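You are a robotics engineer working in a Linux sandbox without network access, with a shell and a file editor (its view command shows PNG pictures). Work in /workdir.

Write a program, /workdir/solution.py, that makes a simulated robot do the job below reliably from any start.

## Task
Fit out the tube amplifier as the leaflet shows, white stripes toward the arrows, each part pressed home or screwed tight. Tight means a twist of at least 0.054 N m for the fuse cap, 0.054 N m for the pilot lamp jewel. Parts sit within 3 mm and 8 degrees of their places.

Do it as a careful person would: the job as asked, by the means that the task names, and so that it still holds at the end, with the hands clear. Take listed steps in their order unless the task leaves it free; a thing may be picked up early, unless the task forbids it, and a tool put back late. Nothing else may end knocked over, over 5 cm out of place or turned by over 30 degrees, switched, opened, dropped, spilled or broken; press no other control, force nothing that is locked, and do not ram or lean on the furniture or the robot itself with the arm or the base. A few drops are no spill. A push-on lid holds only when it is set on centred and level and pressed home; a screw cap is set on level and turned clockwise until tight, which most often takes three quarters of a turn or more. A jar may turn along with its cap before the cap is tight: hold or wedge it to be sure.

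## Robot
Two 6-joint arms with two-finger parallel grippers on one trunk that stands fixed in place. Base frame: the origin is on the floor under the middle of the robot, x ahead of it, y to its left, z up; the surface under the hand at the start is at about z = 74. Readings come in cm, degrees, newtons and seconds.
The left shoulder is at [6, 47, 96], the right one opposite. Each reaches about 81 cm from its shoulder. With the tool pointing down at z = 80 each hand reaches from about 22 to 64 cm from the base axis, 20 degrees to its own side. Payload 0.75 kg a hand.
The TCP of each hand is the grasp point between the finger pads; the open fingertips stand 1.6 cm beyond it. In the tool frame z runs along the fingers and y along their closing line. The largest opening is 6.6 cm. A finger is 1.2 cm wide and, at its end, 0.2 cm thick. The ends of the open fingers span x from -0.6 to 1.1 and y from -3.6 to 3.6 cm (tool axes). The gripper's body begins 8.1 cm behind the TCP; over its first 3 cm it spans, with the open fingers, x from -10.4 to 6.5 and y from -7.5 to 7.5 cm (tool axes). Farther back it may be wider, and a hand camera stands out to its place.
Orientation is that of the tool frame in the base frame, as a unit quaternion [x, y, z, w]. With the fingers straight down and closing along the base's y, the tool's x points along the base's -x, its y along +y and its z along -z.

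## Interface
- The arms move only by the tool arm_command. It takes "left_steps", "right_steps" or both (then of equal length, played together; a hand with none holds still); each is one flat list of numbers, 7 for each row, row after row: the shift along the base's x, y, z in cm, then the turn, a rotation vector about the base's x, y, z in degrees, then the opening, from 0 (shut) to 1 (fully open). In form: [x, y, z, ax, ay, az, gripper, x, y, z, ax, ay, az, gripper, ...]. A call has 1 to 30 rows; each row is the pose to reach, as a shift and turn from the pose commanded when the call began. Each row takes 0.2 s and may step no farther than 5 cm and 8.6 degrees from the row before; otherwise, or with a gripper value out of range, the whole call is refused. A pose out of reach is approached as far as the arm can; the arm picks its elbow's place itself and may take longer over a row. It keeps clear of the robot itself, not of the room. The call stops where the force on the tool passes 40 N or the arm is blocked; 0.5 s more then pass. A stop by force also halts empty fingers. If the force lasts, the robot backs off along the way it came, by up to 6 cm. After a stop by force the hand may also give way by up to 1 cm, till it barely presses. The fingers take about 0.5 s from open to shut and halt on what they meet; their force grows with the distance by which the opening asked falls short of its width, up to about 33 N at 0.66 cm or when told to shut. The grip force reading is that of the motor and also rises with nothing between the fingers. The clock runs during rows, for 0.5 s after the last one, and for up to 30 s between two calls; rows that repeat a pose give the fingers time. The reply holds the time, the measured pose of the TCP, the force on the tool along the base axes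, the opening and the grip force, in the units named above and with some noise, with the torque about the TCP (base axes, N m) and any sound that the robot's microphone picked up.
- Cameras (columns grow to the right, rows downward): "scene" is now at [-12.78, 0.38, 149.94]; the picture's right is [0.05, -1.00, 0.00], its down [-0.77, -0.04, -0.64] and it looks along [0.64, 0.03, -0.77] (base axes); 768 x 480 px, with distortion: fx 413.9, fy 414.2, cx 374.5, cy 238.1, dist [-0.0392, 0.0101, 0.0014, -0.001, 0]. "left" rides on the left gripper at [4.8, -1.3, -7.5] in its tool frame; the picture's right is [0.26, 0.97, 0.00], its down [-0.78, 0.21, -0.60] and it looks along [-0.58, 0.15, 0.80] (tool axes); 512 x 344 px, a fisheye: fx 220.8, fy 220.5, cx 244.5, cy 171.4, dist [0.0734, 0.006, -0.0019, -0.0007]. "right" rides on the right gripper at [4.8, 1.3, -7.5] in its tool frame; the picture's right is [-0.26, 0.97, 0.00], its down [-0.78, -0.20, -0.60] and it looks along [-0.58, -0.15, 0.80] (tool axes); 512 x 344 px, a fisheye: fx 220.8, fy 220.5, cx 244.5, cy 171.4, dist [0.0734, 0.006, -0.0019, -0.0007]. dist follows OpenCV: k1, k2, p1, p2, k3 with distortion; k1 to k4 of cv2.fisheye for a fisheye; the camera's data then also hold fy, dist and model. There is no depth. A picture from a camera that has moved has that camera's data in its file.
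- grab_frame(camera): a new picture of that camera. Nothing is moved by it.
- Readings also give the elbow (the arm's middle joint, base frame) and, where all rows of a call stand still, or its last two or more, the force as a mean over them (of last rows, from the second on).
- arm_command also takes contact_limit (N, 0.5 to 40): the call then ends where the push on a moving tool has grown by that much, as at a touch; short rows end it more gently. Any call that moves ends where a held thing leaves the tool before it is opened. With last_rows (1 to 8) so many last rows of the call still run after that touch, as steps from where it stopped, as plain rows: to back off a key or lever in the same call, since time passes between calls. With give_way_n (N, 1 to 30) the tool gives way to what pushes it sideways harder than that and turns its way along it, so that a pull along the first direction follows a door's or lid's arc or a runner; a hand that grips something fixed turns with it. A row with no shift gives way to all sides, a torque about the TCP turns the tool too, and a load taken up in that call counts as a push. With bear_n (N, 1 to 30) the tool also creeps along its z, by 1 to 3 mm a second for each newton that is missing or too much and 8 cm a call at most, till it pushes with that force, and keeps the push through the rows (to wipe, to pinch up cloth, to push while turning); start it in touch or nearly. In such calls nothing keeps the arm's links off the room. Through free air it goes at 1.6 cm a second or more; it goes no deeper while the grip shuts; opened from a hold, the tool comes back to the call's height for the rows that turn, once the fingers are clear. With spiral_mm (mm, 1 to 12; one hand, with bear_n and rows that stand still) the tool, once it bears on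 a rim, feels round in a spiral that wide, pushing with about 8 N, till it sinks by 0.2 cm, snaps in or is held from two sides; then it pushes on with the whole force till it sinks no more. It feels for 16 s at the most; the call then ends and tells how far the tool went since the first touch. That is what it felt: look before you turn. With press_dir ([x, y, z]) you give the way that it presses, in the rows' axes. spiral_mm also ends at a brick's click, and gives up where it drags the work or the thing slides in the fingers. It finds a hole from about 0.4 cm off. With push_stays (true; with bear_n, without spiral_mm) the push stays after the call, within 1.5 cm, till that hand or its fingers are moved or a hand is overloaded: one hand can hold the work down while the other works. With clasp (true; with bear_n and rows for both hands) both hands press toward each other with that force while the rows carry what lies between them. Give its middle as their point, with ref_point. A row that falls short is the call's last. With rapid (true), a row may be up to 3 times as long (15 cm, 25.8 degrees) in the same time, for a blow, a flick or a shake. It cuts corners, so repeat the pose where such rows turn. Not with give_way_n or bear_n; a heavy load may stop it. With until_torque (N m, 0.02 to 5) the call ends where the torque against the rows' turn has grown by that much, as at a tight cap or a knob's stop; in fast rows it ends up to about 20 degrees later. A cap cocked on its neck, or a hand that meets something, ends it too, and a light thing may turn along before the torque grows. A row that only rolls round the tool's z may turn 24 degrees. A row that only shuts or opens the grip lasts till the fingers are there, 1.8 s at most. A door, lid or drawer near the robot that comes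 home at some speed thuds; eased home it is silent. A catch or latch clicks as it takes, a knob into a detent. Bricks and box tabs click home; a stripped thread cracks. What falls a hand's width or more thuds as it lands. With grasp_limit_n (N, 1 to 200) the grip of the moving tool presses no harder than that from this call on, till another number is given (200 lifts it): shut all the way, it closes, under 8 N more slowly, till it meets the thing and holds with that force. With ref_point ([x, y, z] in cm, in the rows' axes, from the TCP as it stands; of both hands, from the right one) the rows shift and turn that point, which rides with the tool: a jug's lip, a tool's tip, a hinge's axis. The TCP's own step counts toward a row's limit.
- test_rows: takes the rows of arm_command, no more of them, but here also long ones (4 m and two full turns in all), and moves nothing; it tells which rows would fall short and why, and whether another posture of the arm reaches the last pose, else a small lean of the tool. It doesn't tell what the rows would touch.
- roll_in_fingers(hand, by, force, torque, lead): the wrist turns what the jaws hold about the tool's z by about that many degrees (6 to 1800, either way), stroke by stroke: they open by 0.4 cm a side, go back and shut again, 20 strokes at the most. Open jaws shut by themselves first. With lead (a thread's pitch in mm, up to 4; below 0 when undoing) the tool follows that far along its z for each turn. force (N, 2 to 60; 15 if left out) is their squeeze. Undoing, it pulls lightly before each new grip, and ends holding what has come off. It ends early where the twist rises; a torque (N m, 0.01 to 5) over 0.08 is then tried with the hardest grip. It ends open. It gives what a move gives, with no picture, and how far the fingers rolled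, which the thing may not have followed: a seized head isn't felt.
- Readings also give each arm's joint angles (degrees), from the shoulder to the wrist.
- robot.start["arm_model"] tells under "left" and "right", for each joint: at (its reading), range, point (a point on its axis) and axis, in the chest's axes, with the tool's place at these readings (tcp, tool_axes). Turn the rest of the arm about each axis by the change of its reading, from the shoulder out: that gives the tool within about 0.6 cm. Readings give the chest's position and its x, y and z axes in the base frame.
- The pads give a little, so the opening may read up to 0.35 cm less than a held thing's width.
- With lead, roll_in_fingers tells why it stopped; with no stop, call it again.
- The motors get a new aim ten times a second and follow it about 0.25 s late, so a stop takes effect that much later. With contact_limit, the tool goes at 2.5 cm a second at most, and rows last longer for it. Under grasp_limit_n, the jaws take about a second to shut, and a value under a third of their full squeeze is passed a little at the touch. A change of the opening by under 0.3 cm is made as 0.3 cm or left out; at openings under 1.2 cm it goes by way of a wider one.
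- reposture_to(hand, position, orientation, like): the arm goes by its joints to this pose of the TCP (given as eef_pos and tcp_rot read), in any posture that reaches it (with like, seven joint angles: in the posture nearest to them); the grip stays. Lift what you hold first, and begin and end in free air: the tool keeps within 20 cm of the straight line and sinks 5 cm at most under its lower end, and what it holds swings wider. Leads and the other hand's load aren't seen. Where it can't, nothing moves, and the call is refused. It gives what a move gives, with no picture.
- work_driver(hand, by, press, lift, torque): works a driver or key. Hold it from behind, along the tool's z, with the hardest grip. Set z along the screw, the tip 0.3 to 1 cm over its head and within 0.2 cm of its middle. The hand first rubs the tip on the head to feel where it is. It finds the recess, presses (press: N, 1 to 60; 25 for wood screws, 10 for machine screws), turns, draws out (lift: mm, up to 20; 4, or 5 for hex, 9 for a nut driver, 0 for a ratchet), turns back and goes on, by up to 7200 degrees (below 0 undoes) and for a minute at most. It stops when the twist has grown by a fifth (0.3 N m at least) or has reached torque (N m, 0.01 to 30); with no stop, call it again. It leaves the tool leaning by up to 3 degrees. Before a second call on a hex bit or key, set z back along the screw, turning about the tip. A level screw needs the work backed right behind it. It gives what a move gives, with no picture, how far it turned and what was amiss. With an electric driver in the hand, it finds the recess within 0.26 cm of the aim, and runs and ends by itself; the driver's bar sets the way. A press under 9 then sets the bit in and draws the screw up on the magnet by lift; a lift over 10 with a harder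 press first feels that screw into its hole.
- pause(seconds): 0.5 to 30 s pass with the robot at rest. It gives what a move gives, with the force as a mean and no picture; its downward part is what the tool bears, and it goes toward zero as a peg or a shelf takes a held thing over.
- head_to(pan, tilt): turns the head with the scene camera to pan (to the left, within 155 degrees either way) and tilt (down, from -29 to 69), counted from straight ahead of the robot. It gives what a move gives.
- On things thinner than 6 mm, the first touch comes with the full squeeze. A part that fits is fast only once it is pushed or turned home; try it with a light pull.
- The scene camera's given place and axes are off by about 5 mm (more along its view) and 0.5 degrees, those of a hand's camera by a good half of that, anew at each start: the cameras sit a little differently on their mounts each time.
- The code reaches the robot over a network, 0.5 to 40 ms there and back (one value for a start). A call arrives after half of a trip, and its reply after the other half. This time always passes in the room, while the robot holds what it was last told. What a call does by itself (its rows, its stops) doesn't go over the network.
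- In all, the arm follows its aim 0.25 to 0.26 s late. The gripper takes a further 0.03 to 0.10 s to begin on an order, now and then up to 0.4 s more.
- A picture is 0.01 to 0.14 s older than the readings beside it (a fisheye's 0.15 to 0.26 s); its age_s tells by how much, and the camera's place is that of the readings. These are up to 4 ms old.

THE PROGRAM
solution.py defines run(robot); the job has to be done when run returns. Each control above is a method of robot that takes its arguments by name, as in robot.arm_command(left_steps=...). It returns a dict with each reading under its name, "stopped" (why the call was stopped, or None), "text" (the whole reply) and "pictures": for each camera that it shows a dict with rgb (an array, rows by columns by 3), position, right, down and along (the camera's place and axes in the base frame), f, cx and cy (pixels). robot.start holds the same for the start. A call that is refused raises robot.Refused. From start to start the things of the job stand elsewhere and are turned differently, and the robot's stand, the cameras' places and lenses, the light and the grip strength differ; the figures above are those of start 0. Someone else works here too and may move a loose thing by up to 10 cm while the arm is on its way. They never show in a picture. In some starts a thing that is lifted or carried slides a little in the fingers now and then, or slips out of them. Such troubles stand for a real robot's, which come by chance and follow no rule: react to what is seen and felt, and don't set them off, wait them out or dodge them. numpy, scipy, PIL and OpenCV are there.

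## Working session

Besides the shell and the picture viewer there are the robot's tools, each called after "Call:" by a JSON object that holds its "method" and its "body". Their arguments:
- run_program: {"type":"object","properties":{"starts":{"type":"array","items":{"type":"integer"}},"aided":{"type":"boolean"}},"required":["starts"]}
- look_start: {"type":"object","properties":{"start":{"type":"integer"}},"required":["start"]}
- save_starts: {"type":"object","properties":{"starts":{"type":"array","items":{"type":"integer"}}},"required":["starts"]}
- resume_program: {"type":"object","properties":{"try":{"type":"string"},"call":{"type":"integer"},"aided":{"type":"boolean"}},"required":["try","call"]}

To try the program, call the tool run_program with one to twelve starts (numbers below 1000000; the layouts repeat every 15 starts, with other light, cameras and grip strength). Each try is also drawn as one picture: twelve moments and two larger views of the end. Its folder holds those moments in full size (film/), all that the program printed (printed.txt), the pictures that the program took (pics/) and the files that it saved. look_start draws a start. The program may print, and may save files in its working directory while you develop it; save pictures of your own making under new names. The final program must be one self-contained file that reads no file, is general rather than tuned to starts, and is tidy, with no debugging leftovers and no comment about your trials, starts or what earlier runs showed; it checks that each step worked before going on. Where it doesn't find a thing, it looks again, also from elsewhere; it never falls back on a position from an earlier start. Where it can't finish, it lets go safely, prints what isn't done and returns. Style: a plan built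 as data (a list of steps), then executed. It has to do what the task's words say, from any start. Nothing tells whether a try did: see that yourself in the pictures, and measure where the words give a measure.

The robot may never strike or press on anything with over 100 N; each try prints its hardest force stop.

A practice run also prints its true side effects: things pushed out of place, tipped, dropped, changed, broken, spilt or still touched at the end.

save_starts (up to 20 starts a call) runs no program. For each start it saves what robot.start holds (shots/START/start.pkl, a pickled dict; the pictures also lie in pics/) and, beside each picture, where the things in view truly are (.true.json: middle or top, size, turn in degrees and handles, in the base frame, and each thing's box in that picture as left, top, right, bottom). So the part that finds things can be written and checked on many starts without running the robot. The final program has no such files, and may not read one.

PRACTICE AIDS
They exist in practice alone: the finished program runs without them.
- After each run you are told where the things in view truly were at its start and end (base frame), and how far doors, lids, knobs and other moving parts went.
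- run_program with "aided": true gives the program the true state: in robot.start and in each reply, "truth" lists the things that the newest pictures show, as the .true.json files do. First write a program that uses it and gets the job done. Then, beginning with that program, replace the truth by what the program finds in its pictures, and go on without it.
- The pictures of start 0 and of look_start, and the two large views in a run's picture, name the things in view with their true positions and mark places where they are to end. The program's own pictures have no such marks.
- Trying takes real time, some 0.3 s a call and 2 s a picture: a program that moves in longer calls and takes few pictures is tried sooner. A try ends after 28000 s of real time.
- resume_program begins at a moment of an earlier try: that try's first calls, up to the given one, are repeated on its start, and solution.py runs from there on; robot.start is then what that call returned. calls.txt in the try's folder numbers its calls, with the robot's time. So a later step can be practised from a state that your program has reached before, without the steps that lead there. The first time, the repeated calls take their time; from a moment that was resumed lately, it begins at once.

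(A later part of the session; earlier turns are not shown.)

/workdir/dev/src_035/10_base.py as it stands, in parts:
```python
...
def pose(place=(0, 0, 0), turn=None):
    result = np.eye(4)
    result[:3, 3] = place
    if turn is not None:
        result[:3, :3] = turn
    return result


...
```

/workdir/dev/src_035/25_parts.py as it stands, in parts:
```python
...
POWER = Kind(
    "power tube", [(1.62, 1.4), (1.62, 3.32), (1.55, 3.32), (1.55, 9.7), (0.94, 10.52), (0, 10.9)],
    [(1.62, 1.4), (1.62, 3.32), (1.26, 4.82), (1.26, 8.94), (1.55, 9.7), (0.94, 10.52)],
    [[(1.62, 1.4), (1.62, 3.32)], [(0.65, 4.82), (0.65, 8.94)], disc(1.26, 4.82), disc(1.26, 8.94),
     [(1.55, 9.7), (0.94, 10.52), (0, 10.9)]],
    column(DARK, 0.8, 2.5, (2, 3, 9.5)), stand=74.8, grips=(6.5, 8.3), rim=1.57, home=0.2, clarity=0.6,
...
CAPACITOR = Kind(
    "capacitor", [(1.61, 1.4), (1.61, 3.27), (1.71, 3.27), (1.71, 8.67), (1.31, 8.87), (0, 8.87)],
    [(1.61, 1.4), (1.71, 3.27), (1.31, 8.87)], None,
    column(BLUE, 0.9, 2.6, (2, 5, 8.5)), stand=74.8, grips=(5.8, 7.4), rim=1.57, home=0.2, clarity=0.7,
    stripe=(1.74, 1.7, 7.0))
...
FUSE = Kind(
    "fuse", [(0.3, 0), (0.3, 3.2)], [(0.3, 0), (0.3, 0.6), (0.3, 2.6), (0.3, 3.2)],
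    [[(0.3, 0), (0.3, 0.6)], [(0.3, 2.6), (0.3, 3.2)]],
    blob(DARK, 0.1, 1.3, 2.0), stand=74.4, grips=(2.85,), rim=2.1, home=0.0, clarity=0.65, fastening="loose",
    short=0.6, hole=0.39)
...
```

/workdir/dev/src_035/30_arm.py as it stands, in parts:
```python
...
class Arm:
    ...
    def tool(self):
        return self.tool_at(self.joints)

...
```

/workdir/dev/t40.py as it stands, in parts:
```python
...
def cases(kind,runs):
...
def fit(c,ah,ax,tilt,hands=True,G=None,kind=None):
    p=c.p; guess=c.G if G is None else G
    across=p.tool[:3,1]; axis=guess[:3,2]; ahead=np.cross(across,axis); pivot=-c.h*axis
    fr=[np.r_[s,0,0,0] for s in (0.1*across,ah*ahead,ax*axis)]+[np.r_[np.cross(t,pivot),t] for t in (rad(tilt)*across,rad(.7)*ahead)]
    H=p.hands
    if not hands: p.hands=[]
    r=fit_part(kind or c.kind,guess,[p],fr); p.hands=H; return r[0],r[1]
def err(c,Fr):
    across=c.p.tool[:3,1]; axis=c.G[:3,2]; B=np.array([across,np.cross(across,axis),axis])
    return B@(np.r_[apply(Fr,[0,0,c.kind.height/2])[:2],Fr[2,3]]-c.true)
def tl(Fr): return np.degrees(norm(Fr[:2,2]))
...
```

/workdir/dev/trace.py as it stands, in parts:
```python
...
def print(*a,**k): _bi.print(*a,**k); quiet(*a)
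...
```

```bash
cd /workdir; cat dev/t40.py; echo ------; cat dev/t51.py; echo -----; cat dev/logs.py; echo ----; cat dev/trace.py; ls runs
```

```text
# in-hand variants, own view only
from logs import *
import lib,re
def cases(kind,runs):
    for run in runs:
        R=Run(run); txt=open(f'/workdir/runs/{run}/trace.txt').read()
        tr={int(m[1]):(np.array([float(x) for x in m[2].split()]),int(m[3])) for m in re.finditer(r'\[(\d+)\]  view .*TRUE d \[(.*?)\] yaw \S+ tilt (\d+)',txt)}
        hs={int(m[1]):float(m[2]) for m in re.finditer(r'\[(\d+)\] choose .* h (\S+) lean',txt)}
        ends=np.array([[float(x) for x in v.split()] for v in re.findall(r'END.*TRUE d \[(.*?)\]',txt)])
        bias=np.median(ends,0) if len(ends)>3 else np.array([0,-.15,0]); bias[2]=0
        v2=dict(R.notes('view2')); prior=None; lastn=-99
        locs=R.notes('locate'); shuts=[n for n,nm,kw,r in R.log if nm=='arm_command' and kw.get('grasp_limit_n')==200]
        for n,r in R.notes('view'):
            if r[0]!=kind.name or n not in tr: continue
            m=v2[n][1][0][0] if n in v2 else n
            p=R.pic(m); W,T,C=r[1:4]; side=p.cam
            ln,lr=[l for l in locs if l[0]<n][-1]
            if ln>lastn:
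                k=0; sh=[s for s in shuts if s>ln][0]; q=R.pic(ln)
                tool=q.tool@inverse(readpose(R.P[ln][3],side))@readpose(R.replies[sh],side)
                prior=inverse(tool)@lr[1]; prior[1,3]=0; prior[:3,:3]=rot_vec(np.cross(prior[:3,2],prior[:3,2]*[1,0,1]))@prior[:3,:3]
            lastn=n; k+=1
            t=R.truth(m,kind,W[:3,3]); t2=R.truth(n,kind,W[:3,3])
            true=W[:3,3]+C[:3,:3]@(tr[n][0]-bias)   # xy of the middle, z of the foot
            h=hs[max(x for x in hs if x<n)]; h=min(kind.grips,key=lambda g:abs(g-h))
            yield NS(run=run[:3]+run[-2:],n=n,k=k,p=p,G=p.tool@prior,true=true,tilt=tr[n][1],h=h,kind=kind)
def fit(c,ah,ax,tilt,hands=True,G=None,kind=None):
    p=c.p; guess=c.G if G is None else G
    across=p.tool[:3,1]; axis=guess[:3,2]; ahead=np.cross(across,axis); pivot=-c.h*axis
    fr=[np.r_[s,0,0,0] for s in (0.1*across,ah*ahead,ax*axis)]+[np.r_[np.cross(t,pivot),t] for t in (rad(tilt)*across,rad(.7)*ahead)]
    H=p.hands
    if not hands: p.hands=[]
    r=fit_part(kind or c.kind,guess,[p],fr); p.hands=H; return r[0],r[1]
def err(c,Fr):
    across=c.p.tool[:3,1]; axis=c.G[:3,2]; B=np.array([across,np.cross(across,axis),axis])
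    return B@(np.r_[apply(Fr,[0,0,c.kind.height/2])[:2],Fr[2,3]]-c.true)
def tl(Fr): return np.degrees(norm(Fr[:2,2]))
runs=[os.path.basename(d) for d in sorted(glob.glob('/workdir/runs/02[7-9]_*')+glob.glob('/workdir/runs/03[01]_*'))]
if __name__=='__main__':
  ims=[]
  for c in cases(FUSE,runs):
    out='%s %d #%d tilt %2d prior %s t%.0f'%(c.run,c.n,c.k,c.tilt,err(c,c.G),tl(c.G))
    for args in [(.08,.08,.8,False),(.08,.08,6,False),(.1,.4,6,False)]:
        Fr,s=fit(c,*args)
        out+=' | %.2f %s t%.0f'%(s,err(c,Fr),tl(Fr))
        if args==(.08,.08,6,False):
            p=c.p; H=p.hands; p.hands=[]; im=overlay(p,FUSE,Fr,3,100,both=True); p.hands=H; cv2.putText(im,'%s %d'%(c.run,c.n),(5,15),0,.5,(0,255,255)); ims.append(im)
    print(out)
  while len(ims)%5: ims.append(0*ims[0])
  cv2.imwrite('/workdir/v/a.png',np.vstack([np.hstack(ims[i:i+5]) for i in range(0,len(ims),5)]))
------
from t40 import *
runs=[r for r in sorted(os.listdir('/workdir/runs')) if r[:3] in('027','032','031') and r!='032_start74']
C=[c for c in cases(FUSE,runs) if c.tilt<=2]
print(len(C))
def mk(r,cap,L,rg=None):
    return replace(FUSE,hull=[(r,0),(r,L)],rings=[(r,0),(r,cap),(r,L-cap),(r,L)],solids=[[(r,0),(r,cap)],[(r,L-cap),(r,L)]])
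def ev(k,args=(.08,.08,.8)):
    E=[];S=[]
    for c in C:
        F,s=fit(c,*args,False,kind=k); E.append(err(c,F)); S.append(s)
    E=np.array(E); return 'score %.3f'%np.mean(S),'med',np.median(E,0),'mad',1.5*np.median(abs(E-np.median(E,0)),0)
E=np.array([err(c,c.G) for c in C]); print('prior',E.mean(0),E.std(0))

import itertools
for r,cap,L in itertools.product((.26,.28,.3),(.5,.55,.6),(3.2,3.28)):
    print(r,cap,L,*ev(mk(r,cap,L)))
-----
import sys,pickle,glob,os; sys.path.insert(0,'/workdir/dev')
from lib import *; from mont import mont
np.set_printoptions(precision=2,suppress=True,linewidth=220)
def load(run):
    f=open(f'/workdir/runs/{run}/log.pkl','rb'); out=[]
    while True:
        try: out.append(pickle.load(f))
        except EOFError: return out
def picfiles(run,cam):
    return sorted(glob.glob(f'/workdir/runs/{run}/pics/*_{cam}.png'),key=lambda a:int(os.path.basename(a).split('_')[0]))
def pictures(run,log=None):
    """call number -> Picture"""
    log=log or load(run); out={}; fs={c:picfiles(run,c) for c in ('left','right','scene')}; k={c:0 for c in fs}
    if not log[0][3]['pictures']:
        for c in fs: k[c]=len(fs[c])-sum(c in r.get('pictures',{}) for n,nm,kw,r in log if not nm.startswith('note'))
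    for n,name,kw,rep in log:
        if name.startswith('note'): continue
        if 'left_eef_pos' in rep: last=rep
        for c,p in rep.get('pictures',{}).items():
            if k[c]>=len(fs[c]): continue
            out[(n,c) if name=='start' else n]=(c,p,fs[c][k[c]],last); k[c]+=1
    return out
def getpic(e):
    c,p,f=e[:3]; P=Picture({**p,'rgb':cv2.imread(f)[...,::-1]}); P.cam=c; P.file=f; return P
def readpose(rep,h): return pose(rep[h+'_eef_pos'],Rotation.from_quat(rep[h+'_tcp_rot']).as_matrix())
class FakeRobot:
    def __init__(s,start): s.start=start
def arms_of(log,n=None):
    st=[r for k,nm,kw,r in log if nm=='note:state' and (n is None or k<=n)][-1]; arms={}
    for s in st[0]:
        a=arms[s]=Arm.__new__(Arm); a.side=s; a.sign=1 if s=='left' else -1
        a.errors,a.mount,a.aim,a.way=st[0][s][:4]; a.sounds=[]; a.take(log[0][3])
    return (arms,)+tuple(st[1:])
def posed(e,arms):
    p=getpic(e); a=arms[p.cam]; a.take(e[3]); p.joints=a.joints; p.opening=a.opening; p.tool=a.tool_at(p.joints); p.pose=p.tool@a.camera_in_tool(); p.hands=[(p.tool,p.opening)]; return p
def canvas(p,s=3,gamma=0.7):
    im=np.clip(255*(p.rgb[...,::-1]/255.)**gamma,0,255).astype(np.uint8); return cv2.resize(im,None,fx=s,fy=s,interpolation=cv2.INTER_CUBIC)
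def draw(im,px,s=3,col=(0,255,0),closed=False):
    cv2.polylines(im,[np.round(((np.asarray(px)+.5)*s-.5)*16).astype(np.int32)],closed,col,1,cv2.LINE_AA,4)
def ring(r,z,n=40):
    a=np.linspace(0,2*np.pi,n); return np.c_[r*np.cos(a),r*np.sin(a),z+0*a]
def truth_at(log,n):
    return [r for k,nm,kw,r in log if k<=n and not nm.startswith('note') and 'truth' in r][-1]['truth']

def crop(im,p,pt,half,s):
    u,v=p.project(np.array(pt,float)); u=int(np.clip(u*s,0,im.shape[1]));v=int(np.clip(v*s,0,im.shape[0])); im=cv2.copyMakeBorder(im,half,half,half,half,0); return im[v:v+2*half,u:u+2*half].copy()
def overlay(p,kind,F,s=5,half=200,gamma=0.75,both=False):
    im=canvas(p,s,gamma); raw=im.copy(); pcs=apply(F,edges_of(kind,apply(inverse(F),p.pose[:3,3])))
    hid=np.zeros(len(pcs),bool)
    for t,o in p.hands: hid|=behind_fingers(p,pcs,t,o).any(axis=1)
    for c,h in zip(pcs,hid): draw(im,p.project(c[1:3]),s,(0,0,255) if h else (0,255,0))
    c=apply(F,[0,0,kind.height/2])
    return np.hstack([crop(raw,p,c,half,s),crop(im,p,c,half,s)]) if both else crop(im,p,c,half,s)

from types import SimpleNamespace as NS
KINDS={k.name:k for k in (POWER,RECTIFIER,CAPACITOR,PREAMP,FUSE,FUSE_CAP,SHIELD,JEWEL,KNOB)}
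TN={POWER:'power',RECTIFIER:'rectif',CAPACITOR:'capac',PREAMP:'preamp',SHIELD:'shield',KNOB:'knob',FUSE:'fuse',FUSE_CAP:'fuse cap',JEWEL:'jewel'}
class Run:
    def __init__(s,run):
        s.name=run=run if '_' in run else [os.path.basename(r) for r in glob.glob('/workdir/runs/*_start'+run)][-1]
        s.log=load(run); s.P=pictures(run,s.log); s.looks={n:r for n,nm,k,r in s.log if nm=='note:look'}
        s.replies={n:r for n,nm,k,r in s.log if not nm.startswith('note')}
    def notes(s,name): return [(n,r) for n,nm,k,r in s.log if nm=='note:'+name]
    def pic(s,n):
        p=getpic(s.P[n])
        if n in s.looks: _,p.pose,p.hands=s.looks[n]; p.tool,p.opening=p.hands[0]
        return p
    def truth(s,n,kind,place):
        ts=[t for t in s.replies[n].get('truth',[]) if TN[kind] in t['name'] and norm(np.array(t['centre'][:2])-place[:2])<2.5]
        return ts[0] if ts else None
----

# ---- development tracing (never part of the final program)
import pickle as _pk, base64 as _b64, copy as _copy
KINDS=(POWER,RECTIFIER,CAPACITOR,PREAMP,FUSE,FUSE_CAP,SHIELD,JEWEL,KNOB)
def kind_named(n): return [k for k in KINDS if k.name==n][0]
TN={POWER:'power',RECTIFIER:'rectif',CAPACITOR:'capac',PREAMP:'preamp',SHIELD:'shield',KNOB:'knob',FUSE:'fuse',FUSE_CAP:'fuse cap',JEWEL:'jewel'}
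class _P(_pk.Pickler):
    def persistent_id(s,o):
        if isinstance(o,Kind): return ('kind',o.name)
        if isinstance(o,type) and o.__name__ in('Fitter','Bench','Part','Arm','Load','Grip','Move','Picture'): return ('class',o.__name__)
        if type(o).__name__=='_Rec': return ('robot',0)
def freeze(o):
    import io; f=io.BytesIO(); _P(f,2).dump(o); return f.getvalue()
def thaw(b,robot=None):
    import io; u=_pk.Unpickler(io.BytesIO(b))
    class U(_pk.Unpickler):
        def persistent_load(s,i): return kind_named(i[1]) if i[0]=='kind' else globals()[i[1]] if i[0]=='class' else robot
    return U(io.BytesIO(b)).load()
F=None
def snap(tag):
    for a in F.arms: a.reply={**a.reply,'pictures':{},'truth':None}
    F.robot.note('snap',(tag,freeze(F)))
import builtins as _bi
_TF=open('trace.txt','w')
def quiet(*a): _bi.print(*a,file=_TF); _TF.flush()
def print(*a,**k): _bi.print(*a,**k); quiet(*a)
def say(*a): quiet('[%d]'%F.robot.n,*a)
def truth_local(kind,near):
    """true foot place in the chassis frame, yaw, tilt"""
    T=F.robot.truth or []; c=[t for t in T if 'chassis' in t['name']]
    if c: F.true_c=pose([*c[0]['centre'][:2],PLATE_Z],rot_z(rad(c[0]['yaw'])))
    if not hasattr(F,'true_c'): return ''
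    w=apply(F.true_c,near); ts=[t for t in T if TN[kind] in t['name'] and norm(np.array(t['centre'][:2])-w[:2])<3]
    if not ts: return ''
    t=ts[0]; l=apply(inverse(F.true_c),[*t['centre'][:2],t['foot_top_z'][0]])
    return 'TRUE d %s yaw %.0f tilt %s'%(l-near,np.degrees(wrap(rad(t['yaw'])-yaw_of(F.true_c))),t['tilt'])
def _wrap(cls,name,before=None,after=None):
    old=getattr(cls,name) if cls else globals()[name]
    def new(*a,**k):
        if before: before(*a,**k)
        r=old(*a,**k)
        if after: after(r,*a,**k)
        return r
    new.__name__=name
    if cls: setattr(cls,name,new)
    else: globals()[name]=new
FITS=[]; FIXES=[]
def _init(r,s,robot):
    global F; F=s
def loc(frame,C=None):
    L=inverse(F.bench.chassis if C is None else C)@frame
    return '%s yaw %.1f tilt %s'%(L[:3,3],np.degrees(yaw_of(L)),np.degrees(L[:2,2]).round(1))
def _fit(s,kind,spot): say('=====',kind.name,spot[:2]); snap(('fit',kind.name,spot))
def _choose(r,s,kind,seat):
    a,m=r; g=m.grip; say('choose',a.side,m.part.place,'cost %.1f h %.1f lean %.0f head %.0f turn %.0f'%(m.cost,g.height,*np.degrees([g.lean,g.heading,m.turn])),'sure %.1f views %d'%(m.part.certainty,len(m.part.viewed)) if kind.stripe else '','TWIST'*m.in_place)
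def _locate(r,s,part,pictures,spread,*a):
    if spread==0.3: return
    L=inverse(s.chassis)@part.frame; say(' locate',len(pictures),r,'%.2f'%FITS[-1][1],part.place[:2],truth_local(part.kind,L[:3,3]))
    F.robot.note('locate',(part.kind.name,part.frame,r,FITS[-1][1]))
def _stripe(r,s,frame,p,others,held=False):
    if s in [l.part for l in F.loads.values()]: say('  stripe %.0f turn %.0f sure %.1f'%(np.degrees(wrap(yaw_of(frame@r)-yaw_of(F.bench.chassis))),np.degrees(yaw_of(r)),s.certainty))
    F.robot.note('stripe',(s.kind.name,frame,r,[(o.kind.name,o.frame) for o in others]))
def _view(r,s,arm,**kw):
    l=s.loads[arm]; W=arm.tool@l.held; L=inverse(r)@W; fs=FITS[s.nfits:]
    say(' view fits',' '.join('%.2f'%f[1] for f in fs),'own'*(len(fs)>2),'moved',W[:3,3]-apply(arm.tool,s.first[:3,3]),'marks',FIXES[-1] and FIXES[-1].marks,'at',loc(W,r),truth_local(l.part.kind,L[:3,3]))
    F.robot.note('view',(l.part.kind.name,W,arm.tool@l.taken,r,FITS[-2][:2],FITS[-1][:2]))
def _lower(r,a,tool,point,*x,**k): say(' lower h %.2f off'%r,(apply(a.tool,point)-apply(tool,point))[:2],'rot',np.degrees(difference(a.tool,tool)[3:]).round(1),'F',a.reply[a.side+'_wrist_force'])
def _press(r,a,point,*x,**k): say(' pressed',loc(a.tool@F.loads[a].held),a.sounds)
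def _check(r,s,arm,part):
    W,S,sc=FITS[-1][0],GUESS[-1],FITS[-1][1]
    say(' END fit %.2f'%sc,W[:3,3]-S[:3,3],'tilt %.1f'%np.degrees(norm(W[:2,2])),'marks',FIXES[-1] and FIXES[-1].marks,truth_local(part.kind,apply(inverse(s.bench.chassis),part.place)))
    F.robot.note('check',(part.kind.name,W,S,sc))
def _took(r,s,arm,part,grip):
    s.first=s.loads[arm].held; say(' took opening %.2f of %.2f'%(arm.opening,grip.width),'pad off',apply(arm.tool,grip.pad)-part.place-grip.height*UP)
TW=[]
def _line(r,a,*tools,**k):
    if k.get('push')==3:
        l=F.loads[a]; TW.append((a.twist,a.opening,apply(a.tool,l.grip.pad)-apply(tools[-1],l.grip.pad),r))
def _relax(a):
    if TW:
        say('  stroke head %.0f twist %.3f'%(np.degrees(wrap(yaw_of(a.tool)+np.pi)),np.mean([t[0] for t in TW])),[int(t[0]*1000) for t in TW],'open',TW[-1][1],'pad off',TW[-1][2],'' if all(t[3] for t in TW) else 'STOP'); TW.clear()
_wrap(Arm,'relax',_relax)
GUESS=[]; PICS=[None]
_wrap(Fitter,'__init__',None,_init); _wrap(Fitter,'fit',_fit); _wrap(Fitter,'choose',None,_choose); _wrap(Bench,'locate',None,_locate)
_wrap(None,'fit_part',lambda k,g,p,*a,**kw:(GUESS.append(g),PICS.__setitem__(0,p)),lambda r,*a,**k:FITS.append(r)); _wrap(None,'fix_on_chassis',None,lambda r,*a,**k:FIXES.append(r)); _wrap(Part,'sight_stripe',None,_stripe)
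_wrap(Fitter,'view_load',lambda s,*a,**k:setattr(s,'nfits',len(FITS)),_view); _wrap(Arm,'lower',None,_lower); _wrap(Arm,'press',None,_press); _wrap(Fitter,'is_seated',None,_check)
_wrap(Fitter,'take',None,_took); _wrap(Arm,'line_to',None,_line); _wrap(Fitter,'recover',lambda s:snap(('recover',)))
_wrap(Fitter,'put_back',lambda s,a:say('put back'))
_wrap(Fitter,'survey',None,lambda r,s:say('survey',len(s.bench.parts),s.bench.chassis[:2,3],[(p.kind.name[:6],p.place[:2].round(1).tolist()) for p in s.bench.parts if p.kind in LOOSE_PARTS and not p.fitted]))
_wrap(Arm,'look',None,lambda r,a:(setattr(r,'n',F.robot.n),F.robot.note('look',(a.side,r.pose,r.hands))))
def resumed(robot):
    global F; F=thaw(_b64.b64decode(min(STATES,key=lambda e:norm(np.array(e[0])-np.r_[robot.start['left_eef_pos'],robot.start['right_eef_pos']]))[1]),robot)
    for a in F.arms: a.take(robot.start)
    return F
def rest_of_plan(f): return [[(k,s) for k,s in st if not any(p.fitted and p.kind is k and norm(apply(inverse(f.bench.chassis),p.place)[:2]-s[:2])<1 for p in f.bench.parts)] for st in PLAN]
002_start1
003_start0
004_start7
005_start0
006_start0
006_start15
006_start30
007_start19
007_start4
007_start6
007_start7
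008_start4
009_start4
010_start4
011_start4
012_start4
013_start4
014_start4
015_start4
016_start19
016_start4
016_start7
017_start4
018_start4
019_start45
019_start46
019_start47
019_start48
019_start50
019_start51
019_start52
019_start53
020_start49
020_start54
020_start55
020_start56
020_start57
020_start58
020_start59
021_start49
022_start45
022_start49
022_start54
022_start55
023_start49
023_start53
024_start53
025_start53
026_start53
027_start60
027_start61
027_start62
027_start63
027_start64
027_start65
027_start69
027_start70
028_start60
029_start62
030_start62
031_start60
032_start66
032_start67
032_start68
032_start71
032_start72
032_start73
032_start74
032_start77
033_start67
033_start71
033_start72
034_start78
034_start79
034_start80
034_start81
034_start82
034_start83
034_start84
034_start85
035_start86
035_start87
035_start88
035_start89
035_start90
035_start91
035_start92
035_start93
```

```bash
cd /workdir; cat src/50_bench.py src/80_plan.py; grep -n "" runs/035_start91/trace.txt | sed -n 1,40p | cut -c1-220
```

```text
# ---------------------------------------------------------------- what stands where

GROUND = (np.array([18.0, -60.0]), (62, 120), 0.3)  # the corner, size and step of the grid that is searched
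FIXTURES = ([(place, 1.7) for place in OCTALS] + [(place, 1.3) for place in NOVALS] + [(place, 0.3) for place in SHAFTS]
            + [(FUSE_HOLDER, 0.65), ((*FUSE_HOLDER[:2], 1.0), 1.1), (LAMP, 0.62)])
TRANSFORMERS = ((0, 8.4, 0), (17.5, 3.0), PLATE_Z + 6.7)


@dataclass(eq=False)
class Part:
    """A part. odds holds the log-odds of its stripe lying at each degree round it, counted from its frame's -y."""
    kind: Kind
    frame: np.ndarray
    rack: int = None  # the number of the rack that it comes from
    fitted: bool = False
    odds: np.ndarray = field(default_factory=lambda: np.zeros(360))
    viewed: list = field(default_factory=list)  # the headings along which its stripe has been looked for

    @property
    def place(self):
        return self.frame[:3, 3]

    @property
    def certainty(self):
        """By what log-odds the stripe faces -y rather than any other way."""
        return self.odds[0] - self.odds[12:-12].max()

    def posts(self):
        heights = np.linspace(self.kind.height - 0.05, 0, 16)
        radii = np.maximum.accumulate(self.kind.radius_at(heights - heights[-2] / 2))
        return [(*apply(self.frame, [0, 0, z])[:2], radius, self.place[2] + z)
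                for z, radius, above in zip(heights, radii, np.r_[-1, radii]) if radius > above + 0.02]

    def sight_stripe(self, frame, picture, others, held=False):
        """Weigh what a picture shows of the stripe; tells the turn that the part's frame has to follow.

        A held part may have turned a little in the fingers, and its pictures are too alike to be added up.
        """
        odds = maximum_filter1d(stripe_signs(self.kind, frame, picture, others) @ STRIPE_WEIGHTS, 5, mode="wrap")
        odds = gaussian_filter(np.maximum(odds, -3), 1.5, mode="wrap")
        if held:
            odds += np.max([np.roll(self.odds, turn) - 0.5 * (turn / 4) ** 2 for turn in range(-40, 41)], axis=0)
        else:
            odds = self.odds = self.odds + odds
        near = np.argmax(odds + 0.01 * gaussian_filter(odds, 25, mode="wrap")) + np.arange(-9, 10)
        best = round(np.average(near, weights=np.exp(odds[near % 360] / 3)))
        self.odds = np.roll(self.odds, -best)
        return pose(turn=rot_z(rad(best)))

    def worth_of_view(self, heading):
        """How much a look along a heading promises to tell about the stripe."""
        aside = wrap(yaw_of(self.frame) + rad(np.arange(90, 450)) - heading)
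        chance = np.exp((self.odds - self.odds.max()) / 3) @ np.exp(-(aside / rad(35)) ** 2)
        novelty = np.prod(1 - np.exp(-(wrap(np.array(self.viewed) - heading) / rad(14)) ** 2))
        return chance * novelty * (1 - 0.1 * abs(heading))

    def doubt_stripe(self):
        self.odds, self.viewed = 0.1 * self.odds, []


class Bench:
    """What is known of the chassis, the racks and the parts."""

    def __init__(self):
        self.chassis, self.racks, self.parts, self.bounds = None, {}, [], None
        self.unplaced = set(range(len(RACKS)))  # the racks that have to be looked for
        self.decoys = []  # the kinds and places of parts that a close look did not bear out

    def others(self, part):
        return [other for other in self.parts if other is not part]

    def waiting(self, kind):
        return [part for part in self.parts if part.kind is kind and not part.fitted]

    def room(self, without=None, arm=None):
        posts = [(*apply(self.chassis, place)[:2], radius, PLATE_Z + place[2]) for place, radius in FIXTURES]
        posts += [post for part in self.others(without) for post in part.posts()]
        blocks = [(self.chassis, CHASSIS_HALF, PLATE_Z - FLOOR_SLACK),
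                  (self.chassis @ pose(TRANSFORMERS[0]), *TRANSFORMERS[1:])]
        blocks += [(frame, half, RACK_Z - FLOOR_SLACK) for frame, half in self.racks.values()]
        return Room(posts, blocks, self.bounds, arm)

    def taken(self, places):
        """Which level places lie under the chassis or a rack."""
        racks = [rack for number, rack in self.racks.items() if number not in self.unplaced]
        return np.any([np.all(abs((places - frame[:2, 3]) @ frame[:2, :2]) < half, axis=-1)
                       for frame, half in [(self.chassis, CHASSIS_HALF), *racks]], axis=0)

    def doubt(self, part):
        """Note that a part is not where it was thought to be."""
        self.decoys.append((part.kind, part.place))
        if part.rack is not None:
            self.unplaced.add(part.rack)

    def find_rack(self, picture, number):
        """Find a rack by the pattern of the parts that are still in it, and place these."""
        (half, members), (corner, size, step) = RACKS[number], GROUND
        former = [part for part in self.parts if part.rack == number and not part.fitted]
        if former:
            members = [(part.kind, apply(inverse(self.racks[number][0]), part.place)[:2]) for part in former]
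        places = corner + step * np.indices(np.round(np.array(size) / step).astype(int)).transpose(1, 2, 0)
        maps = {kind: np.clip(probe_map(picture, kind.probe, kind.stand, *GROUND), 0, 1.1) for kind in dict(members)}
        free = ~self.taken(places)
        if former:
            free &= norm(places - self.racks[number][0][:2, 3], axis=-1) < 24
        for trial in range(-bool(former), 4):  # first where it was, if it was seen before
            frame = self.racks[number][0] if trial < 0 else best_placing(
                [(maps[kind] * free, place) for kind, place in members], corner, step, rad(np.arange(0, 360, 3)))[0]
            parts = [Part(kind, pose(apply(frame, [*place, kind.stand])), number) for kind, place in members]
            fits = []
            for part in parts:
                part.frame, fit, _ = fit_part(part.kind, part.frame, [picture], level_freedom(0.3),
                                              [other for other in parts if other is not part], RACK_Z)
                fits.append(fit / part.kind.clarity)
            if np.mean(fits) > 0.75:
                self.racks[number] = frame, half
                self.unplaced.remove(number)
                self.parts = [part for part in self.parts if part not in former] + parts
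                return
            if trial >= 0:
                free &= norm(places - frame[:2, 3], axis=-1) > 10

    def find_loose(self, picture, kind):
        """Add the parts of a kind that stand on the table and are not known yet."""
        corner, _, step = GROUND
        missing, found = LOOSE_PARTS[kind] - sum(part.kind is kind for part in self.parts), []
        for place, strength in peaks(probe_map(picture, kind.probe, kind.stand, *GROUND), corner, step, 0.25):
            known = self.taken(place) or any(norm(place - part.place[:2]) < 1.5 for part in self.parts)
            misled = sum(other is kind and norm(place - decoy[:2]) < 1.5 for other, decoy in self.decoys)
            if missing and len(found) < 8 and not known and misled < 2:
                frame, fit, _ = fit_part(kind, pose([*place, kind.stand]), [picture], level_freedom(0.25), self.parts)
                found.append((strength * fit ** 2, fit, frame))
        for _, fit, frame in sorted(found, key=lambda entry: -entry[0])[:missing]:
            if fit > 0.85 * kind.clarity:
                self.parts.append(Part(kind, frame))

    def search(self, picture):
        """Add what a picture shows of the things that are missing; tells whether all are known now."""
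        for number in sorted(self.unplaced):
            self.find_rack(picture, number)
        for kind in LOOSE_PARTS:
            self.find_loose(picture, kind)
        self.mark_bounds()
        return not self.unplaced and sum(part.rack is None for part in self.parts) == sum(LOOSE_PARTS.values())

    def mark_bounds(self):
        corners = [apply(frame, [x * half[0], y * half[1], 0]) for x in (-1, 1) for y in (-1, 1)
                   for frame, half in [(self.chassis, CHASSIS_HALF), *self.racks.values()]]
        places = np.array(corners + [part.place for part in self.parts])[:, :2]
        self.bounds = places.min(axis=0), places.max(axis=0)

    def locate(self, part, pictures, spread, least=0.36):
        """Improve the place of a standing part from close pictures; False if they don't show it there."""
        floor = RACK_Z if part.kind.stand > TABLE_Z else 0.0
        frame, fit, _ = fit_part(part.kind, part.frame, pictures, level_freedom(spread), self.others(part), floor)
        if fit < least:
            return False
        part.frame = frame
        return True

    def chassis_in(self, picture):
        """Where a hand's picture shows the chassis; where it is known to be, if too little of it is in sight."""
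        fix = fix_on_chassis(picture, inverse(self.chassis) @ picture.pose, 0.12, rad(0.25), others=self.parts)
        return self.chassis if fix is None else picture.pose @ inverse(fix.camera)


# ---------------------------------------------------------------- the plan
# The leaflet's steps in their order; within a step, the far seats come first.

PLAN = [
    [(POWER, OCTALS[3]), (POWER, OCTALS[2]), (POWER, OCTALS[1]), (POWER, OCTALS[0])],
    [(RECTIFIER, OCTALS[4]), (CAPACITOR, OCTALS[5]), (CAPACITOR, OCTALS[6])],
    [(FUSE, FUSE_HOLDER), (PREAMP, NOVALS[2]), (PREAMP, NOVALS[1]), (PREAMP, NOVALS[0])],
    [(FUSE_CAP, FUSE_HOLDER), (SHIELD, NOVALS[2]), (SHIELD, NOVALS[1]), (SHIELD, NOVALS[0])],
    [(JEWEL, LAMP), (KNOB, SHAFTS[0]), (KNOB, SHAFTS[1]), (KNOB, SHAFTS[2])],
]
TRIES = 5


def execute(fitter, plan):
    """Work through the plan, up to the first step that can't be finished; tells the fittings that are left."""
    robot, left = fitter.robot, [fitting for step in plan for fitting in step]
    for step in plan:
        for fitting in step:
            for _ in range(TRIES):
                if attempt(robot, fitter.fit, *fitting):
                    left.remove(fitting)
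                    break
                if not any(attempt(robot, fitter.recover) for _ in range(2)):
                    return left
        if any(fitting in left for fitting in step):
            break
    return left


def run(robot):
    fitter = Fitter(robot)
    ready = attempt(robot, fitter.set_up) and attempt(robot, fitter.survey)
    left = execute(fitter, PLAN) if ready else [fitting for step in PLAN for fitting in step]
    if ready:
        attempt(robot, fitter.free_hands)
        for arm in fitter.arms:
            attempt(robot, fitter.park, arm)
    for kind, spot in left:
        print(f"Not done: the {kind.name} at {spot[0]:.1f}, {spot[1]:.1f} cm from the middle of the chassis.")
    if not left:
        print("All parts are fitted.")
1:[42] survey 19 [55.07  1.09] [('shield', [32.4, 12.0]), ('shield', [29.9, 24.9]), ('shield', [35.8, 20.3]), ('knob', [45.6, -35.1]), ('knob', [52.9, -32.5]), ('knob', [34.2, -19.8]), ('fuse c', [50.3, -22.8]), ('jewel'
2:[42] ===== power tube (2.8999999999999986, 1.0)
3:[58] choose left [62.39 30.35 74.8 ] cost 1.4 h 8.3 lean 42 head -78 turn 34 sure 10.8 views 5 
4:[60]  locate 1 True 0.46 [62.39 30.35] TRUE d [-0.14 -0.3   0.  ] yaw -34 tilt 0
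5:[62]  locate 1 True 0.45 [62.4  30.34] TRUE d [-0.15 -0.31  0.  ] yaw -34 tilt 0
6:[62]  locate 2 True 0.46 [62.39 30.34] TRUE d [-0.15 -0.31  0.  ] yaw -34 tilt 0
7:[65]  lower h -0.43 off [-0.2   0.07] rot [ 0.2  0.6 -0.2] F [-14.8, 1.2, 2.1]
8:[68]  took opening 2.89 of 3.10 pad off [ 0.    0.03 -0.1 ]
9:[71]   stripe 2 turn 2 sure 10.0
10:[71]  view fits 0.57 0.56  moved [ 0.03  0.08 -0.21] marks None at [2.83 0.95 3.71] yaw 1.9 tilt [ 0.2 -0.5] TRUE d [-0.03 -0.25 -0.11] yaw 2 tilt 0
11:[73]   stripe -0 turn 0 sure 10.0
12:[73]  view fits 0.54 0.54  moved [ 0.    0.1  -0.21] marks None at [2.82 0.87 3.08] yaw -0.1 tilt [0.5 0.6] TRUE d [ 0.08 -0.17 -0.08] yaw 0 tilt 1
13:[90]  lower h 0.20 off [0.02 0.15] rot [1.2 1.3 0.1] F [-4.0, 2.9, 6.0]
14:   [91] heard: snap
15:[92]  pressed [2.7  0.93 0.28] yaw -0.1 tilt [1.3 1.2] ['snap']
16:[95]  END fit 0.50 [0.02 0.01 0.08] tilt 0.3 marks None TRUE d [ 0.  -0.1  0. ] yaw 0 tilt 0
17:[95] ===== power tube (-2.9000000000000004, 1.0)
18:[95] choose left [62.49 23.93 74.8 ] cost 0.3 h 6.5 lean 30 head -42 turn -1 sure 18.9 views 0 
19:[97]  locate 1 True 0.52 [62.56 24.04] TRUE d [-0.05 -0.27  0.  ] yaw 1 tilt 0
20:[99]  locate 1 True 0.44 [62.69 23.92] TRUE d [-0.17 -0.41  0.  ] yaw 1 tilt 0
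21:[99]  locate 2 True 0.44 [62.59 24.03] TRUE d [-0.06 -0.3   0.  ] yaw 1 tilt 0
22:[101]  lower h -0.26 off [-0.14  0.08] rot [0.1 0.3 0. ] F [-7.1, 1.5, 3.9]
23:[103]  took opening 2.89 of 3.10 pad off [ 0.   -0.12 -0.16]
24:[106]   stripe -1 turn -1 sure 18.8
25:[106]  view fits 0.39 0.38  moved [ 0.21 -0.1   0.14] marks 14 at [-2.9   0.94  3.95] yaw -1.4 tilt [0.5 0.4] TRUE d [-0.2  -0.44 -1.65] yaw 2 tilt 1
26:[109]   stripe 1 turn 1 sure 18.9
27:[109]  view fits 0.42 0.41  moved [ 0.35 -0.14  0.15] marks 13 at [-2.8   1.22  3.12] yaw 1.3 tilt [-0.7 -1. ] TRUE d [-0.3  -0.62 -1.62] yaw 4 tilt 1
28:[119]  lower h 1.75 off [0.07 0.01] rot [ 0.  -0.6  0.4] F [3.6, -1.8, 7.2]
29:[127]   stripe -1 turn -1 sure 18.8
30:[127]  view fits 0.35 0.46 0.36 0.48 0.37 0.47 own moved [ 0.6  -0.33  0.15] marks 14 at [-2.84  1.13  4.35] yaw -1.1 tilt [-1.8 -2.9] TRUE d [-0.26 -0.73 -1.75] yaw 2 tilt 3
31:[137]  lower h 1.77 off [ 0.15 -0.01] rot [-0.3 -1.   0.1] F [14.5, -10.0, 2.1]
32:[145]   stripe -1 turn -1 sure 17.9
33:[145]  view fits 0.32 0.43 0.32 0.42 0.31 0.40 own moved [ 0.79 -0.48  0.11] marks 19 at [-2.78  1.13  4.21] yaw -1.2 tilt [-1.4 -1.5] TRUE d [-0.32 -0.63 -1.61] yaw 3 tilt 2
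34:[158]  lower h 1.84 off [0.01 0.07] rot [ 0.2 -0.4 -0.1] F [17.2, -13.1, 0.3]
35:[164]   stripe -5 turn -5 sure -6.7
36:[164]  view fits 0.27 0.31 0.31 0.29 own moved [-0.05 -0.24 -0.04] marks 19 at [-3.29  0.04  3.61] yaw -5.2 tilt [2.4 4. ] TRUE d [ 0.19  0.46 -1.61] yaw 4 tilt 5
37:[175]  lower h 1.46 off [ 0.11 -0.14] rot [ 0.5  0.  -0.3] F [4.2, -4.0, 17.4]
38:[179]  pressed [-2.75  1.1   1.7 ] yaw -0.3 tilt [ 0.6 -0.1] []
39:[184]   stripe 12 turn 12 sure 5.4
40:[184]  view fits 0.32 0.32  moved [ 0.21 -0.    0.1 ] marks 9 at [-3.14  1.2   3.05] yaw 12.1 tilt [1.2 0.8] TRUE d [ 0.44  0.2  -1.75] yaw 8 tilt 17
```

```bash
cd /workdir/dev; cat > t58.py <<'E'
# wide in-hand search along the axis
from t40 import *
import time
def wide(c,shifts=(-1.6,-0.8,0,0.8),tilt=6):
    out=[]
    p=c.p; across=p.tool[:3,1]; axis=c.G[:3,2]; ahead=np.cross(across,axis)
    for s in shifts:
        G=c.G@pose([0,0,s]); cc=NS(**{**vars(c),'h':c.h-s})
        F,sc=fit(cc,min(.25,c.kind.radius/3),.45,tilt,c.kind is not FUSE,G=G)
        out.append((sc,F,s))
    return out
if __name__=='__main__':
  for kind,run in ((POWER,'035_start91'),(CAPACITOR,'034_start79')):
    for c in cases(kind,[run]):
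        F,s=fit(c,.08,.08,.8)
        t=time.time(); o=wide(c); 
        print(c.run,c.n,c.k,'tilt',c.tilt,'prior',err(c,c.G),'firm %.2f'%s,' | '.join('%.2f %s t%.0f'%(sc,err(c,F),tl(F)) for sc,F,_ in o),'%.1fs'%(time.time()-t))
E
python3 t58.py
```

```text
03591 71 1 tilt 0 prior [-0.06  0.08  0.31] firm 0.56 0.27 [-0.01 -0.01 -1.68] t1 | 0.58 [-0.03  0.05  0.1 ] t0 | 0.56 [-0.04  0.02  0.12] t1 | 0.56 [-0.04 -0.01  0.14] t1 0.1s
03591 73 2 tilt 1 prior [0.02 0.03 0.28] firm 0.54 0.28 [ 0.04 -0.05 -1.82] t1 | 0.55 [0.04 0.   0.06] t1 | 0.54 [ 0.04 -0.01  0.08] t1 | 0.54 [ 0.03 -0.06  0.12] t0 0.1s
03591 106 1 tilt 1 prior [-0.06  0.1   1.51] firm 0.32 0.51 [-0.01  0.08  0.04] t1 | 0.49 [-0.01  0.08  0.04] t1 | 0.38 [0.04 0.49 1.65] t1 | 0.39 [0.04 0.21 1.69] t7 0.1s
03591 109 2 tilt 1 prior [-0.08  0.07  1.47] firm 0.36 0.52 [-0.01  0.05  0.01] t0 | 0.53 [-0.01  0.05  0.01] t0 | 0.41 [0.01 0.38 1.64] t2 | 0.42 [-0.03  0.14  2.16] t3 0.1s
03591 127 3 tilt 3 prior [ 0.01 -0.09  1.59] firm 0.34 0.46 [ 0.05 -0.11  0.28] t3 | 0.46 [ 0.05 -0.11  0.28] t3 | 0.39 [0.04 0.29 1.75] t4 | 0.35 [ 0.05 -0.29  2.5 ] t7 0.1s
03591 145 4 tilt 2 prior [-0.08 -0.13  1.49] firm 0.33 0.48 [-0.03  0.05  0.05] t1 | 0.41 [-0.01  0.23 -0.13] t0 | 0.41 [0.05 0.26 1.6 ] t1 | 0.39 [0.05 0.05 1.72] t7 0.1s
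03591 164 5 tilt 5 prior [-0.06 -0.34  1.62] firm 0.36 0.41 [ 0.02  0.24 -0.05] t3 | 0.42 [-0.02 -0.02  0.36] t2 | 0.30 [-0.02  0.01  2.19] t0 | 0.32 [ 0.01 -0.21  2.09] t5 0.1s
03591 184 6 tilt 17 prior [-0.03 -0.67  1.63] firm 0.31 0.35 [ 0.04 -0.39 -0.3 ] t3 | 0.37 [-0.02  0.07  0.9 ] t12 | 0.32 [ 0.1  -0.12  1.72] t8 | 0.25 [ 0.12 -0.39  1.82] t13 0.1s
03591 201 7 tilt 19 prior [-0.1  -0.66  1.63] firm 0.31 0.30 [-0.17  0.12 -0.28] t9 | 0.27 [-0.2  -0.37  1.56] t3 | 0.34 [-0.03 -0.11  1.76] t5 | 0.31 [-0.1  -0.42  2.47] t2 0.1s
03591 213 8 tilt 20 prior [-0.02 -0.65  1.68] firm 0.32 0.31 [ 0.05 -0.35  0.05] t11 | 0.31 [ 0.   -0.37  1.7 ] t2 | 0.36 [-0.24 -0.7   2.08] t6 | 0.35 [ 0.01 -0.22  2.44] t15 0.1s
03591 227 9 tilt 21 prior [-0.06 -0.61  1.66] firm 0.30 0.26 [ 0.06 -0.16 -0.05] t9 | 0.39 [-0.05 -0.03  1.47] t12 | 0.31 [ 0.01 -0.43  2.  ] t2 | 0.36 [-0.16 -0.48  1.96] t14 0.1s
03591 238 10 tilt 20 prior [-0.03 -0.59  1.69] firm 0.30 0.25 [-0.03  0.16  0.09] t15 | 0.47 [-0.01 -0.02  0.89] t19 | 0.34 [-0.02 -0.14  1.97] t8 | 0.37 [-0.22 -0.51  1.98] t14 0.1s
03591 260 11 tilt 17 prior [-0.04 -0.66  1.63] firm 0.30 0.30 [ 0.02 -0.38  0.45] t4 | 0.34 [ 0.03 -0.17  1.69] t6 | 0.29 [-0.11 -0.48  1.89] t9 | 0.33 [-0.18 -0.35  1.86] t7 0.1s
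03591 276 12 tilt 19 prior [-0.05 -0.62  1.7 ] firm 0.29 0.32 [-0.04  0.18  0.04] t12 | 0.28 [-0.12 -0.4   1.77] t1 | 0.25 [-0.01 -0.19  1.97] t8 | 0.33 [-0.25 -0.62  2.1 ] t2 0.1s
03591 297 13 tilt 19 prior [-0.06 -0.7   1.67] firm 0.34 0.28 [-0.01 -0.27  0.36] t2 | 0.31 [-0.    0.03  1.6 ] t6 | 0.34 [ 0.04 -0.23  1.93] t6 | 0.31 [-0.1  -0.43  1.91] t11 0.1s
03591 311 14 tilt 15 prior [-0.09 -0.64  1.53] firm 0.29 0.27 [-0.08 -0.   -0.45] t4 | 0.34 [-0.07 -0.07  1.51] t3 | 0.28 [-0.26 -0.26  1.67] t3 | 0.36 [-0.35 -0.6   2.  ] t5 0.1s
03591 328 15 tilt 18 prior [-0.08 -0.64  1.62] firm 0.29 0.29 [-0.05  0.18 -0.27] t11 | 0.40 [-0.06 -0.06  0.76] t18 | 0.34 [-0.04 -0.23  1.88] t4 | 0.36 [-0.25 -0.48  1.99] t1 0.1s
03591 340 16 tilt 16 prior [ 0.06 -0.65  1.7 ] firm 0.31 0.25 [ 0.04 -0.68  0.4 ] t2 | 0.30 [ 0.07 -0.18  1.68] t1 | 0.30 [ 0.09 -0.32  1.75] t7 | 0.34 [ 0.09 -0.49  2.67] t10 0.1s
03591 343 17 tilt 19 prior [ 0.06 -0.64  1.67] firm 0.29 0.26 [ 0.05 -0.55  0.28] t3 | 0.31 [ 0.08 -0.48  1.78] t7 | 0.29 [ 0.18 -0.39  1.89] t3 | 0.29 [ 0.06 -0.62  1.76] t10 0.1s
03591 355 18 tilt 19 prior [ 0.05 -0.57  1.72] firm 0.32 0.22 [ 0.14 -0.73  0.4 ] t6 | 0.40 [0.06 0.12 0.8 ] t17 | 0.29 [ 0.07 -0.26  1.77] t2 | 0.28 [ 0.08 -0.44  1.96] t5 0.1s
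03591 373 19 tilt 21 prior [-0.04 -0.65  1.67] firm 0.30 0.34 [-0.08  0.07  0.01] t14 | 0.29 [-0.03 -0.24  1.9 ] t13 | 0.32 [-0.02 -0.32  1.85] t11 | 0.29 [ 0.06 -0.62  2.27] t10 0.1s
03591 388 20 tilt 20 prior [ 0.09 -0.67  1.62] firm 0.29 0.35 [ 0.14  0.15 -0.26] t10 | 0.30 [ 0.15 -0.29  0.85] t6 | 0.27 [ 0.02 -0.48  1.89] t4 | 0.30 [ 0.12 -0.94  2.72] t6 0.1s
03591 401 21 tilt 19 prior [ 0.04 -0.67  1.61] firm 0.32 0.32 [ 0.07  0.21 -0.28] t10 | 0.27 [ 0.08 -0.51  1.  ] t6 | 0.32 [ 0.04 -0.08  1.59] t9 | 0.36 [ 0.17 -1.    2.45] t8 0.1s
03591 431 1 tilt 1 prior [ 0.05 -0.2  -0.06] firm 0.44 0.34 [-0.07 -0.13 -1.64] t1 | 0.31 [ 0.01  0.33 -0.69] t1 | 0.50 [-0.01 -0.2   0.28] t1 | 0.50 [ 0.   -0.17  0.24] t1 0.1s
03591 433 2 tilt 1 prior [-0.02 -0.18 -0.02] firm 0.45 0.38 [-0.11 -0.14 -1.56] t0 | 0.41 [-0.03  0.07  0.  ] t2 | 0.46 [-0.06 -0.14  0.27] t0 | 0.46 [-0.06 -0.14  0.27] t0 0.1s
03591 462 1 tilt 0 prior [-0.03  0.08 -0.09] firm 0.45 0.30 [-0.    0.07 -2.28] t5 | 0.52 [-0.04 -0.04  0.13] t0 | 0.53 [-0.04 -0.05  0.14] t0 | 0.53 [-0.04 -0.05  0.14] t0 0.1s
03591 464 2 tilt 0 prior [ 0.01  0.07 -0.1 ] firm 0.50 0.39 [-0.    0.19 -2.19] t3 | 0.47 [-0.   -0.07  0.16] t0 | 0.47 [-0.   -0.08  0.17] t0 | 0.46 [-0.   -0.07  0.15] t0 0.1s
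03591 489 1 tilt 0 prior [-0.04  0.04  0.  ] firm 0.48 0.41 [-0.06  0.08 -1.86] t1 | 0.40 [-0.04  0.19 -0.21] t2 | 0.48 [-0.05 -0.03  0.18] t0 | 0.48 [-0.05 -0.02  0.18] t0 0.1s
03591 491 2 tilt 1 prior [0.04 0.1  0.06] firm 0.45 0.39 [-0.    0.24 -2.13] t2 | 0.51 [ 0.01 -0.08  0.47] t1 | 0.52 [ 0.   -0.07  0.44] t1 | 0.52 [ 0.   -0.08  0.46] t1 0.1s
03479 231 1 tilt 0 prior [0.02 0.07 0.05] firm 0.64 0.44 [-0.01  0.23 -2.08] t7 | 0.60 [ 0.02 -0.06  0.22] t2 | 0.64 [0.02 0.02 0.14] t0 | 0.63 [0.02 0.   0.17] t0 0.1s
03479 233 2 tilt 0 prior [ 0.04 -0.02  0.07] firm 0.63 0.46 [ 0.01  0.12 -2.02] t7 | 0.65 [ 0.06 -0.03  0.1 ] t1 | 0.69 [ 0.05 -0.15  0.29] t1 | 0.69 [ 0.05 -0.15  0.3 ] t1 0.1s
03479 263 3 tilt 8 prior [ 0.09 -1.6   1.52] firm 0.17 0.56 [ 0.02 -0.19  0.23] t9 | 0.53 [-0.01 -0.14  0.17] t8 | 0.39 [ 0.01 -0.31  0.37] t11 | 0.27 [ 0.09 -1.03  2.92] t8 0.1s
03479 269 4 tilt 1 prior [ 0.06 -1.59  1.35] firm 0.17 0.52 [-0.02 -0.21 -0.01] t1 | 0.52 [-0.01 -0.22  0.01] t1 | 0.51 [-0.01 -0.23  0.02] t1 | 0.23 [-0.04 -1.35  2.21] t8 0.1s
03479 297 1 tilt 0 prior [ 0.08 -0.04  0.12] firm 0.67 0.50 [ 0.    0.09 -1.95] t7 | 0.61 [ 0.06 -0.01  0.07] t1 | 0.71 [ 0.05 -0.14  0.27] t1 | 0.69 [ 0.06 -0.14  0.28] t1 0.1s
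03479 300 2 tilt 1 prior [ 0.1  -0.03  0.12] firm 0.59 0.37 [ 0.1   0.15 -2.59] t3 | 0.59 [ 0.1  -0.02  0.08] t1 | 0.64 [ 0.07 -0.15  0.3 ] t0 | 0.63 [ 0.08 -0.16  0.3 ] t0 0.1s
03479 330 1 tilt 0 prior [ 0.03  0.05 -0.01] firm 0.69 0.50 [ 0.01  0.19 -2.05] t7 | 0.68 [0.05 0.04 0.04] t1 | 0.67 [0.05 0.04 0.05] t1 | 0.67 [ 0.05 -0.07  0.24] t1 0.1s
03479 332 2 tilt 0 prior [ 0.06  0.07 -0.  ] firm 0.70 0.43 [ 0.08  0.05 -2.56] t2 | 0.74 [ 0.07 -0.04  0.23] t1 | 0.72 [ 0.07 -0.05  0.24] t1 | 0.72 [ 0.07 -0.05  0.24] t1 0.1s
```

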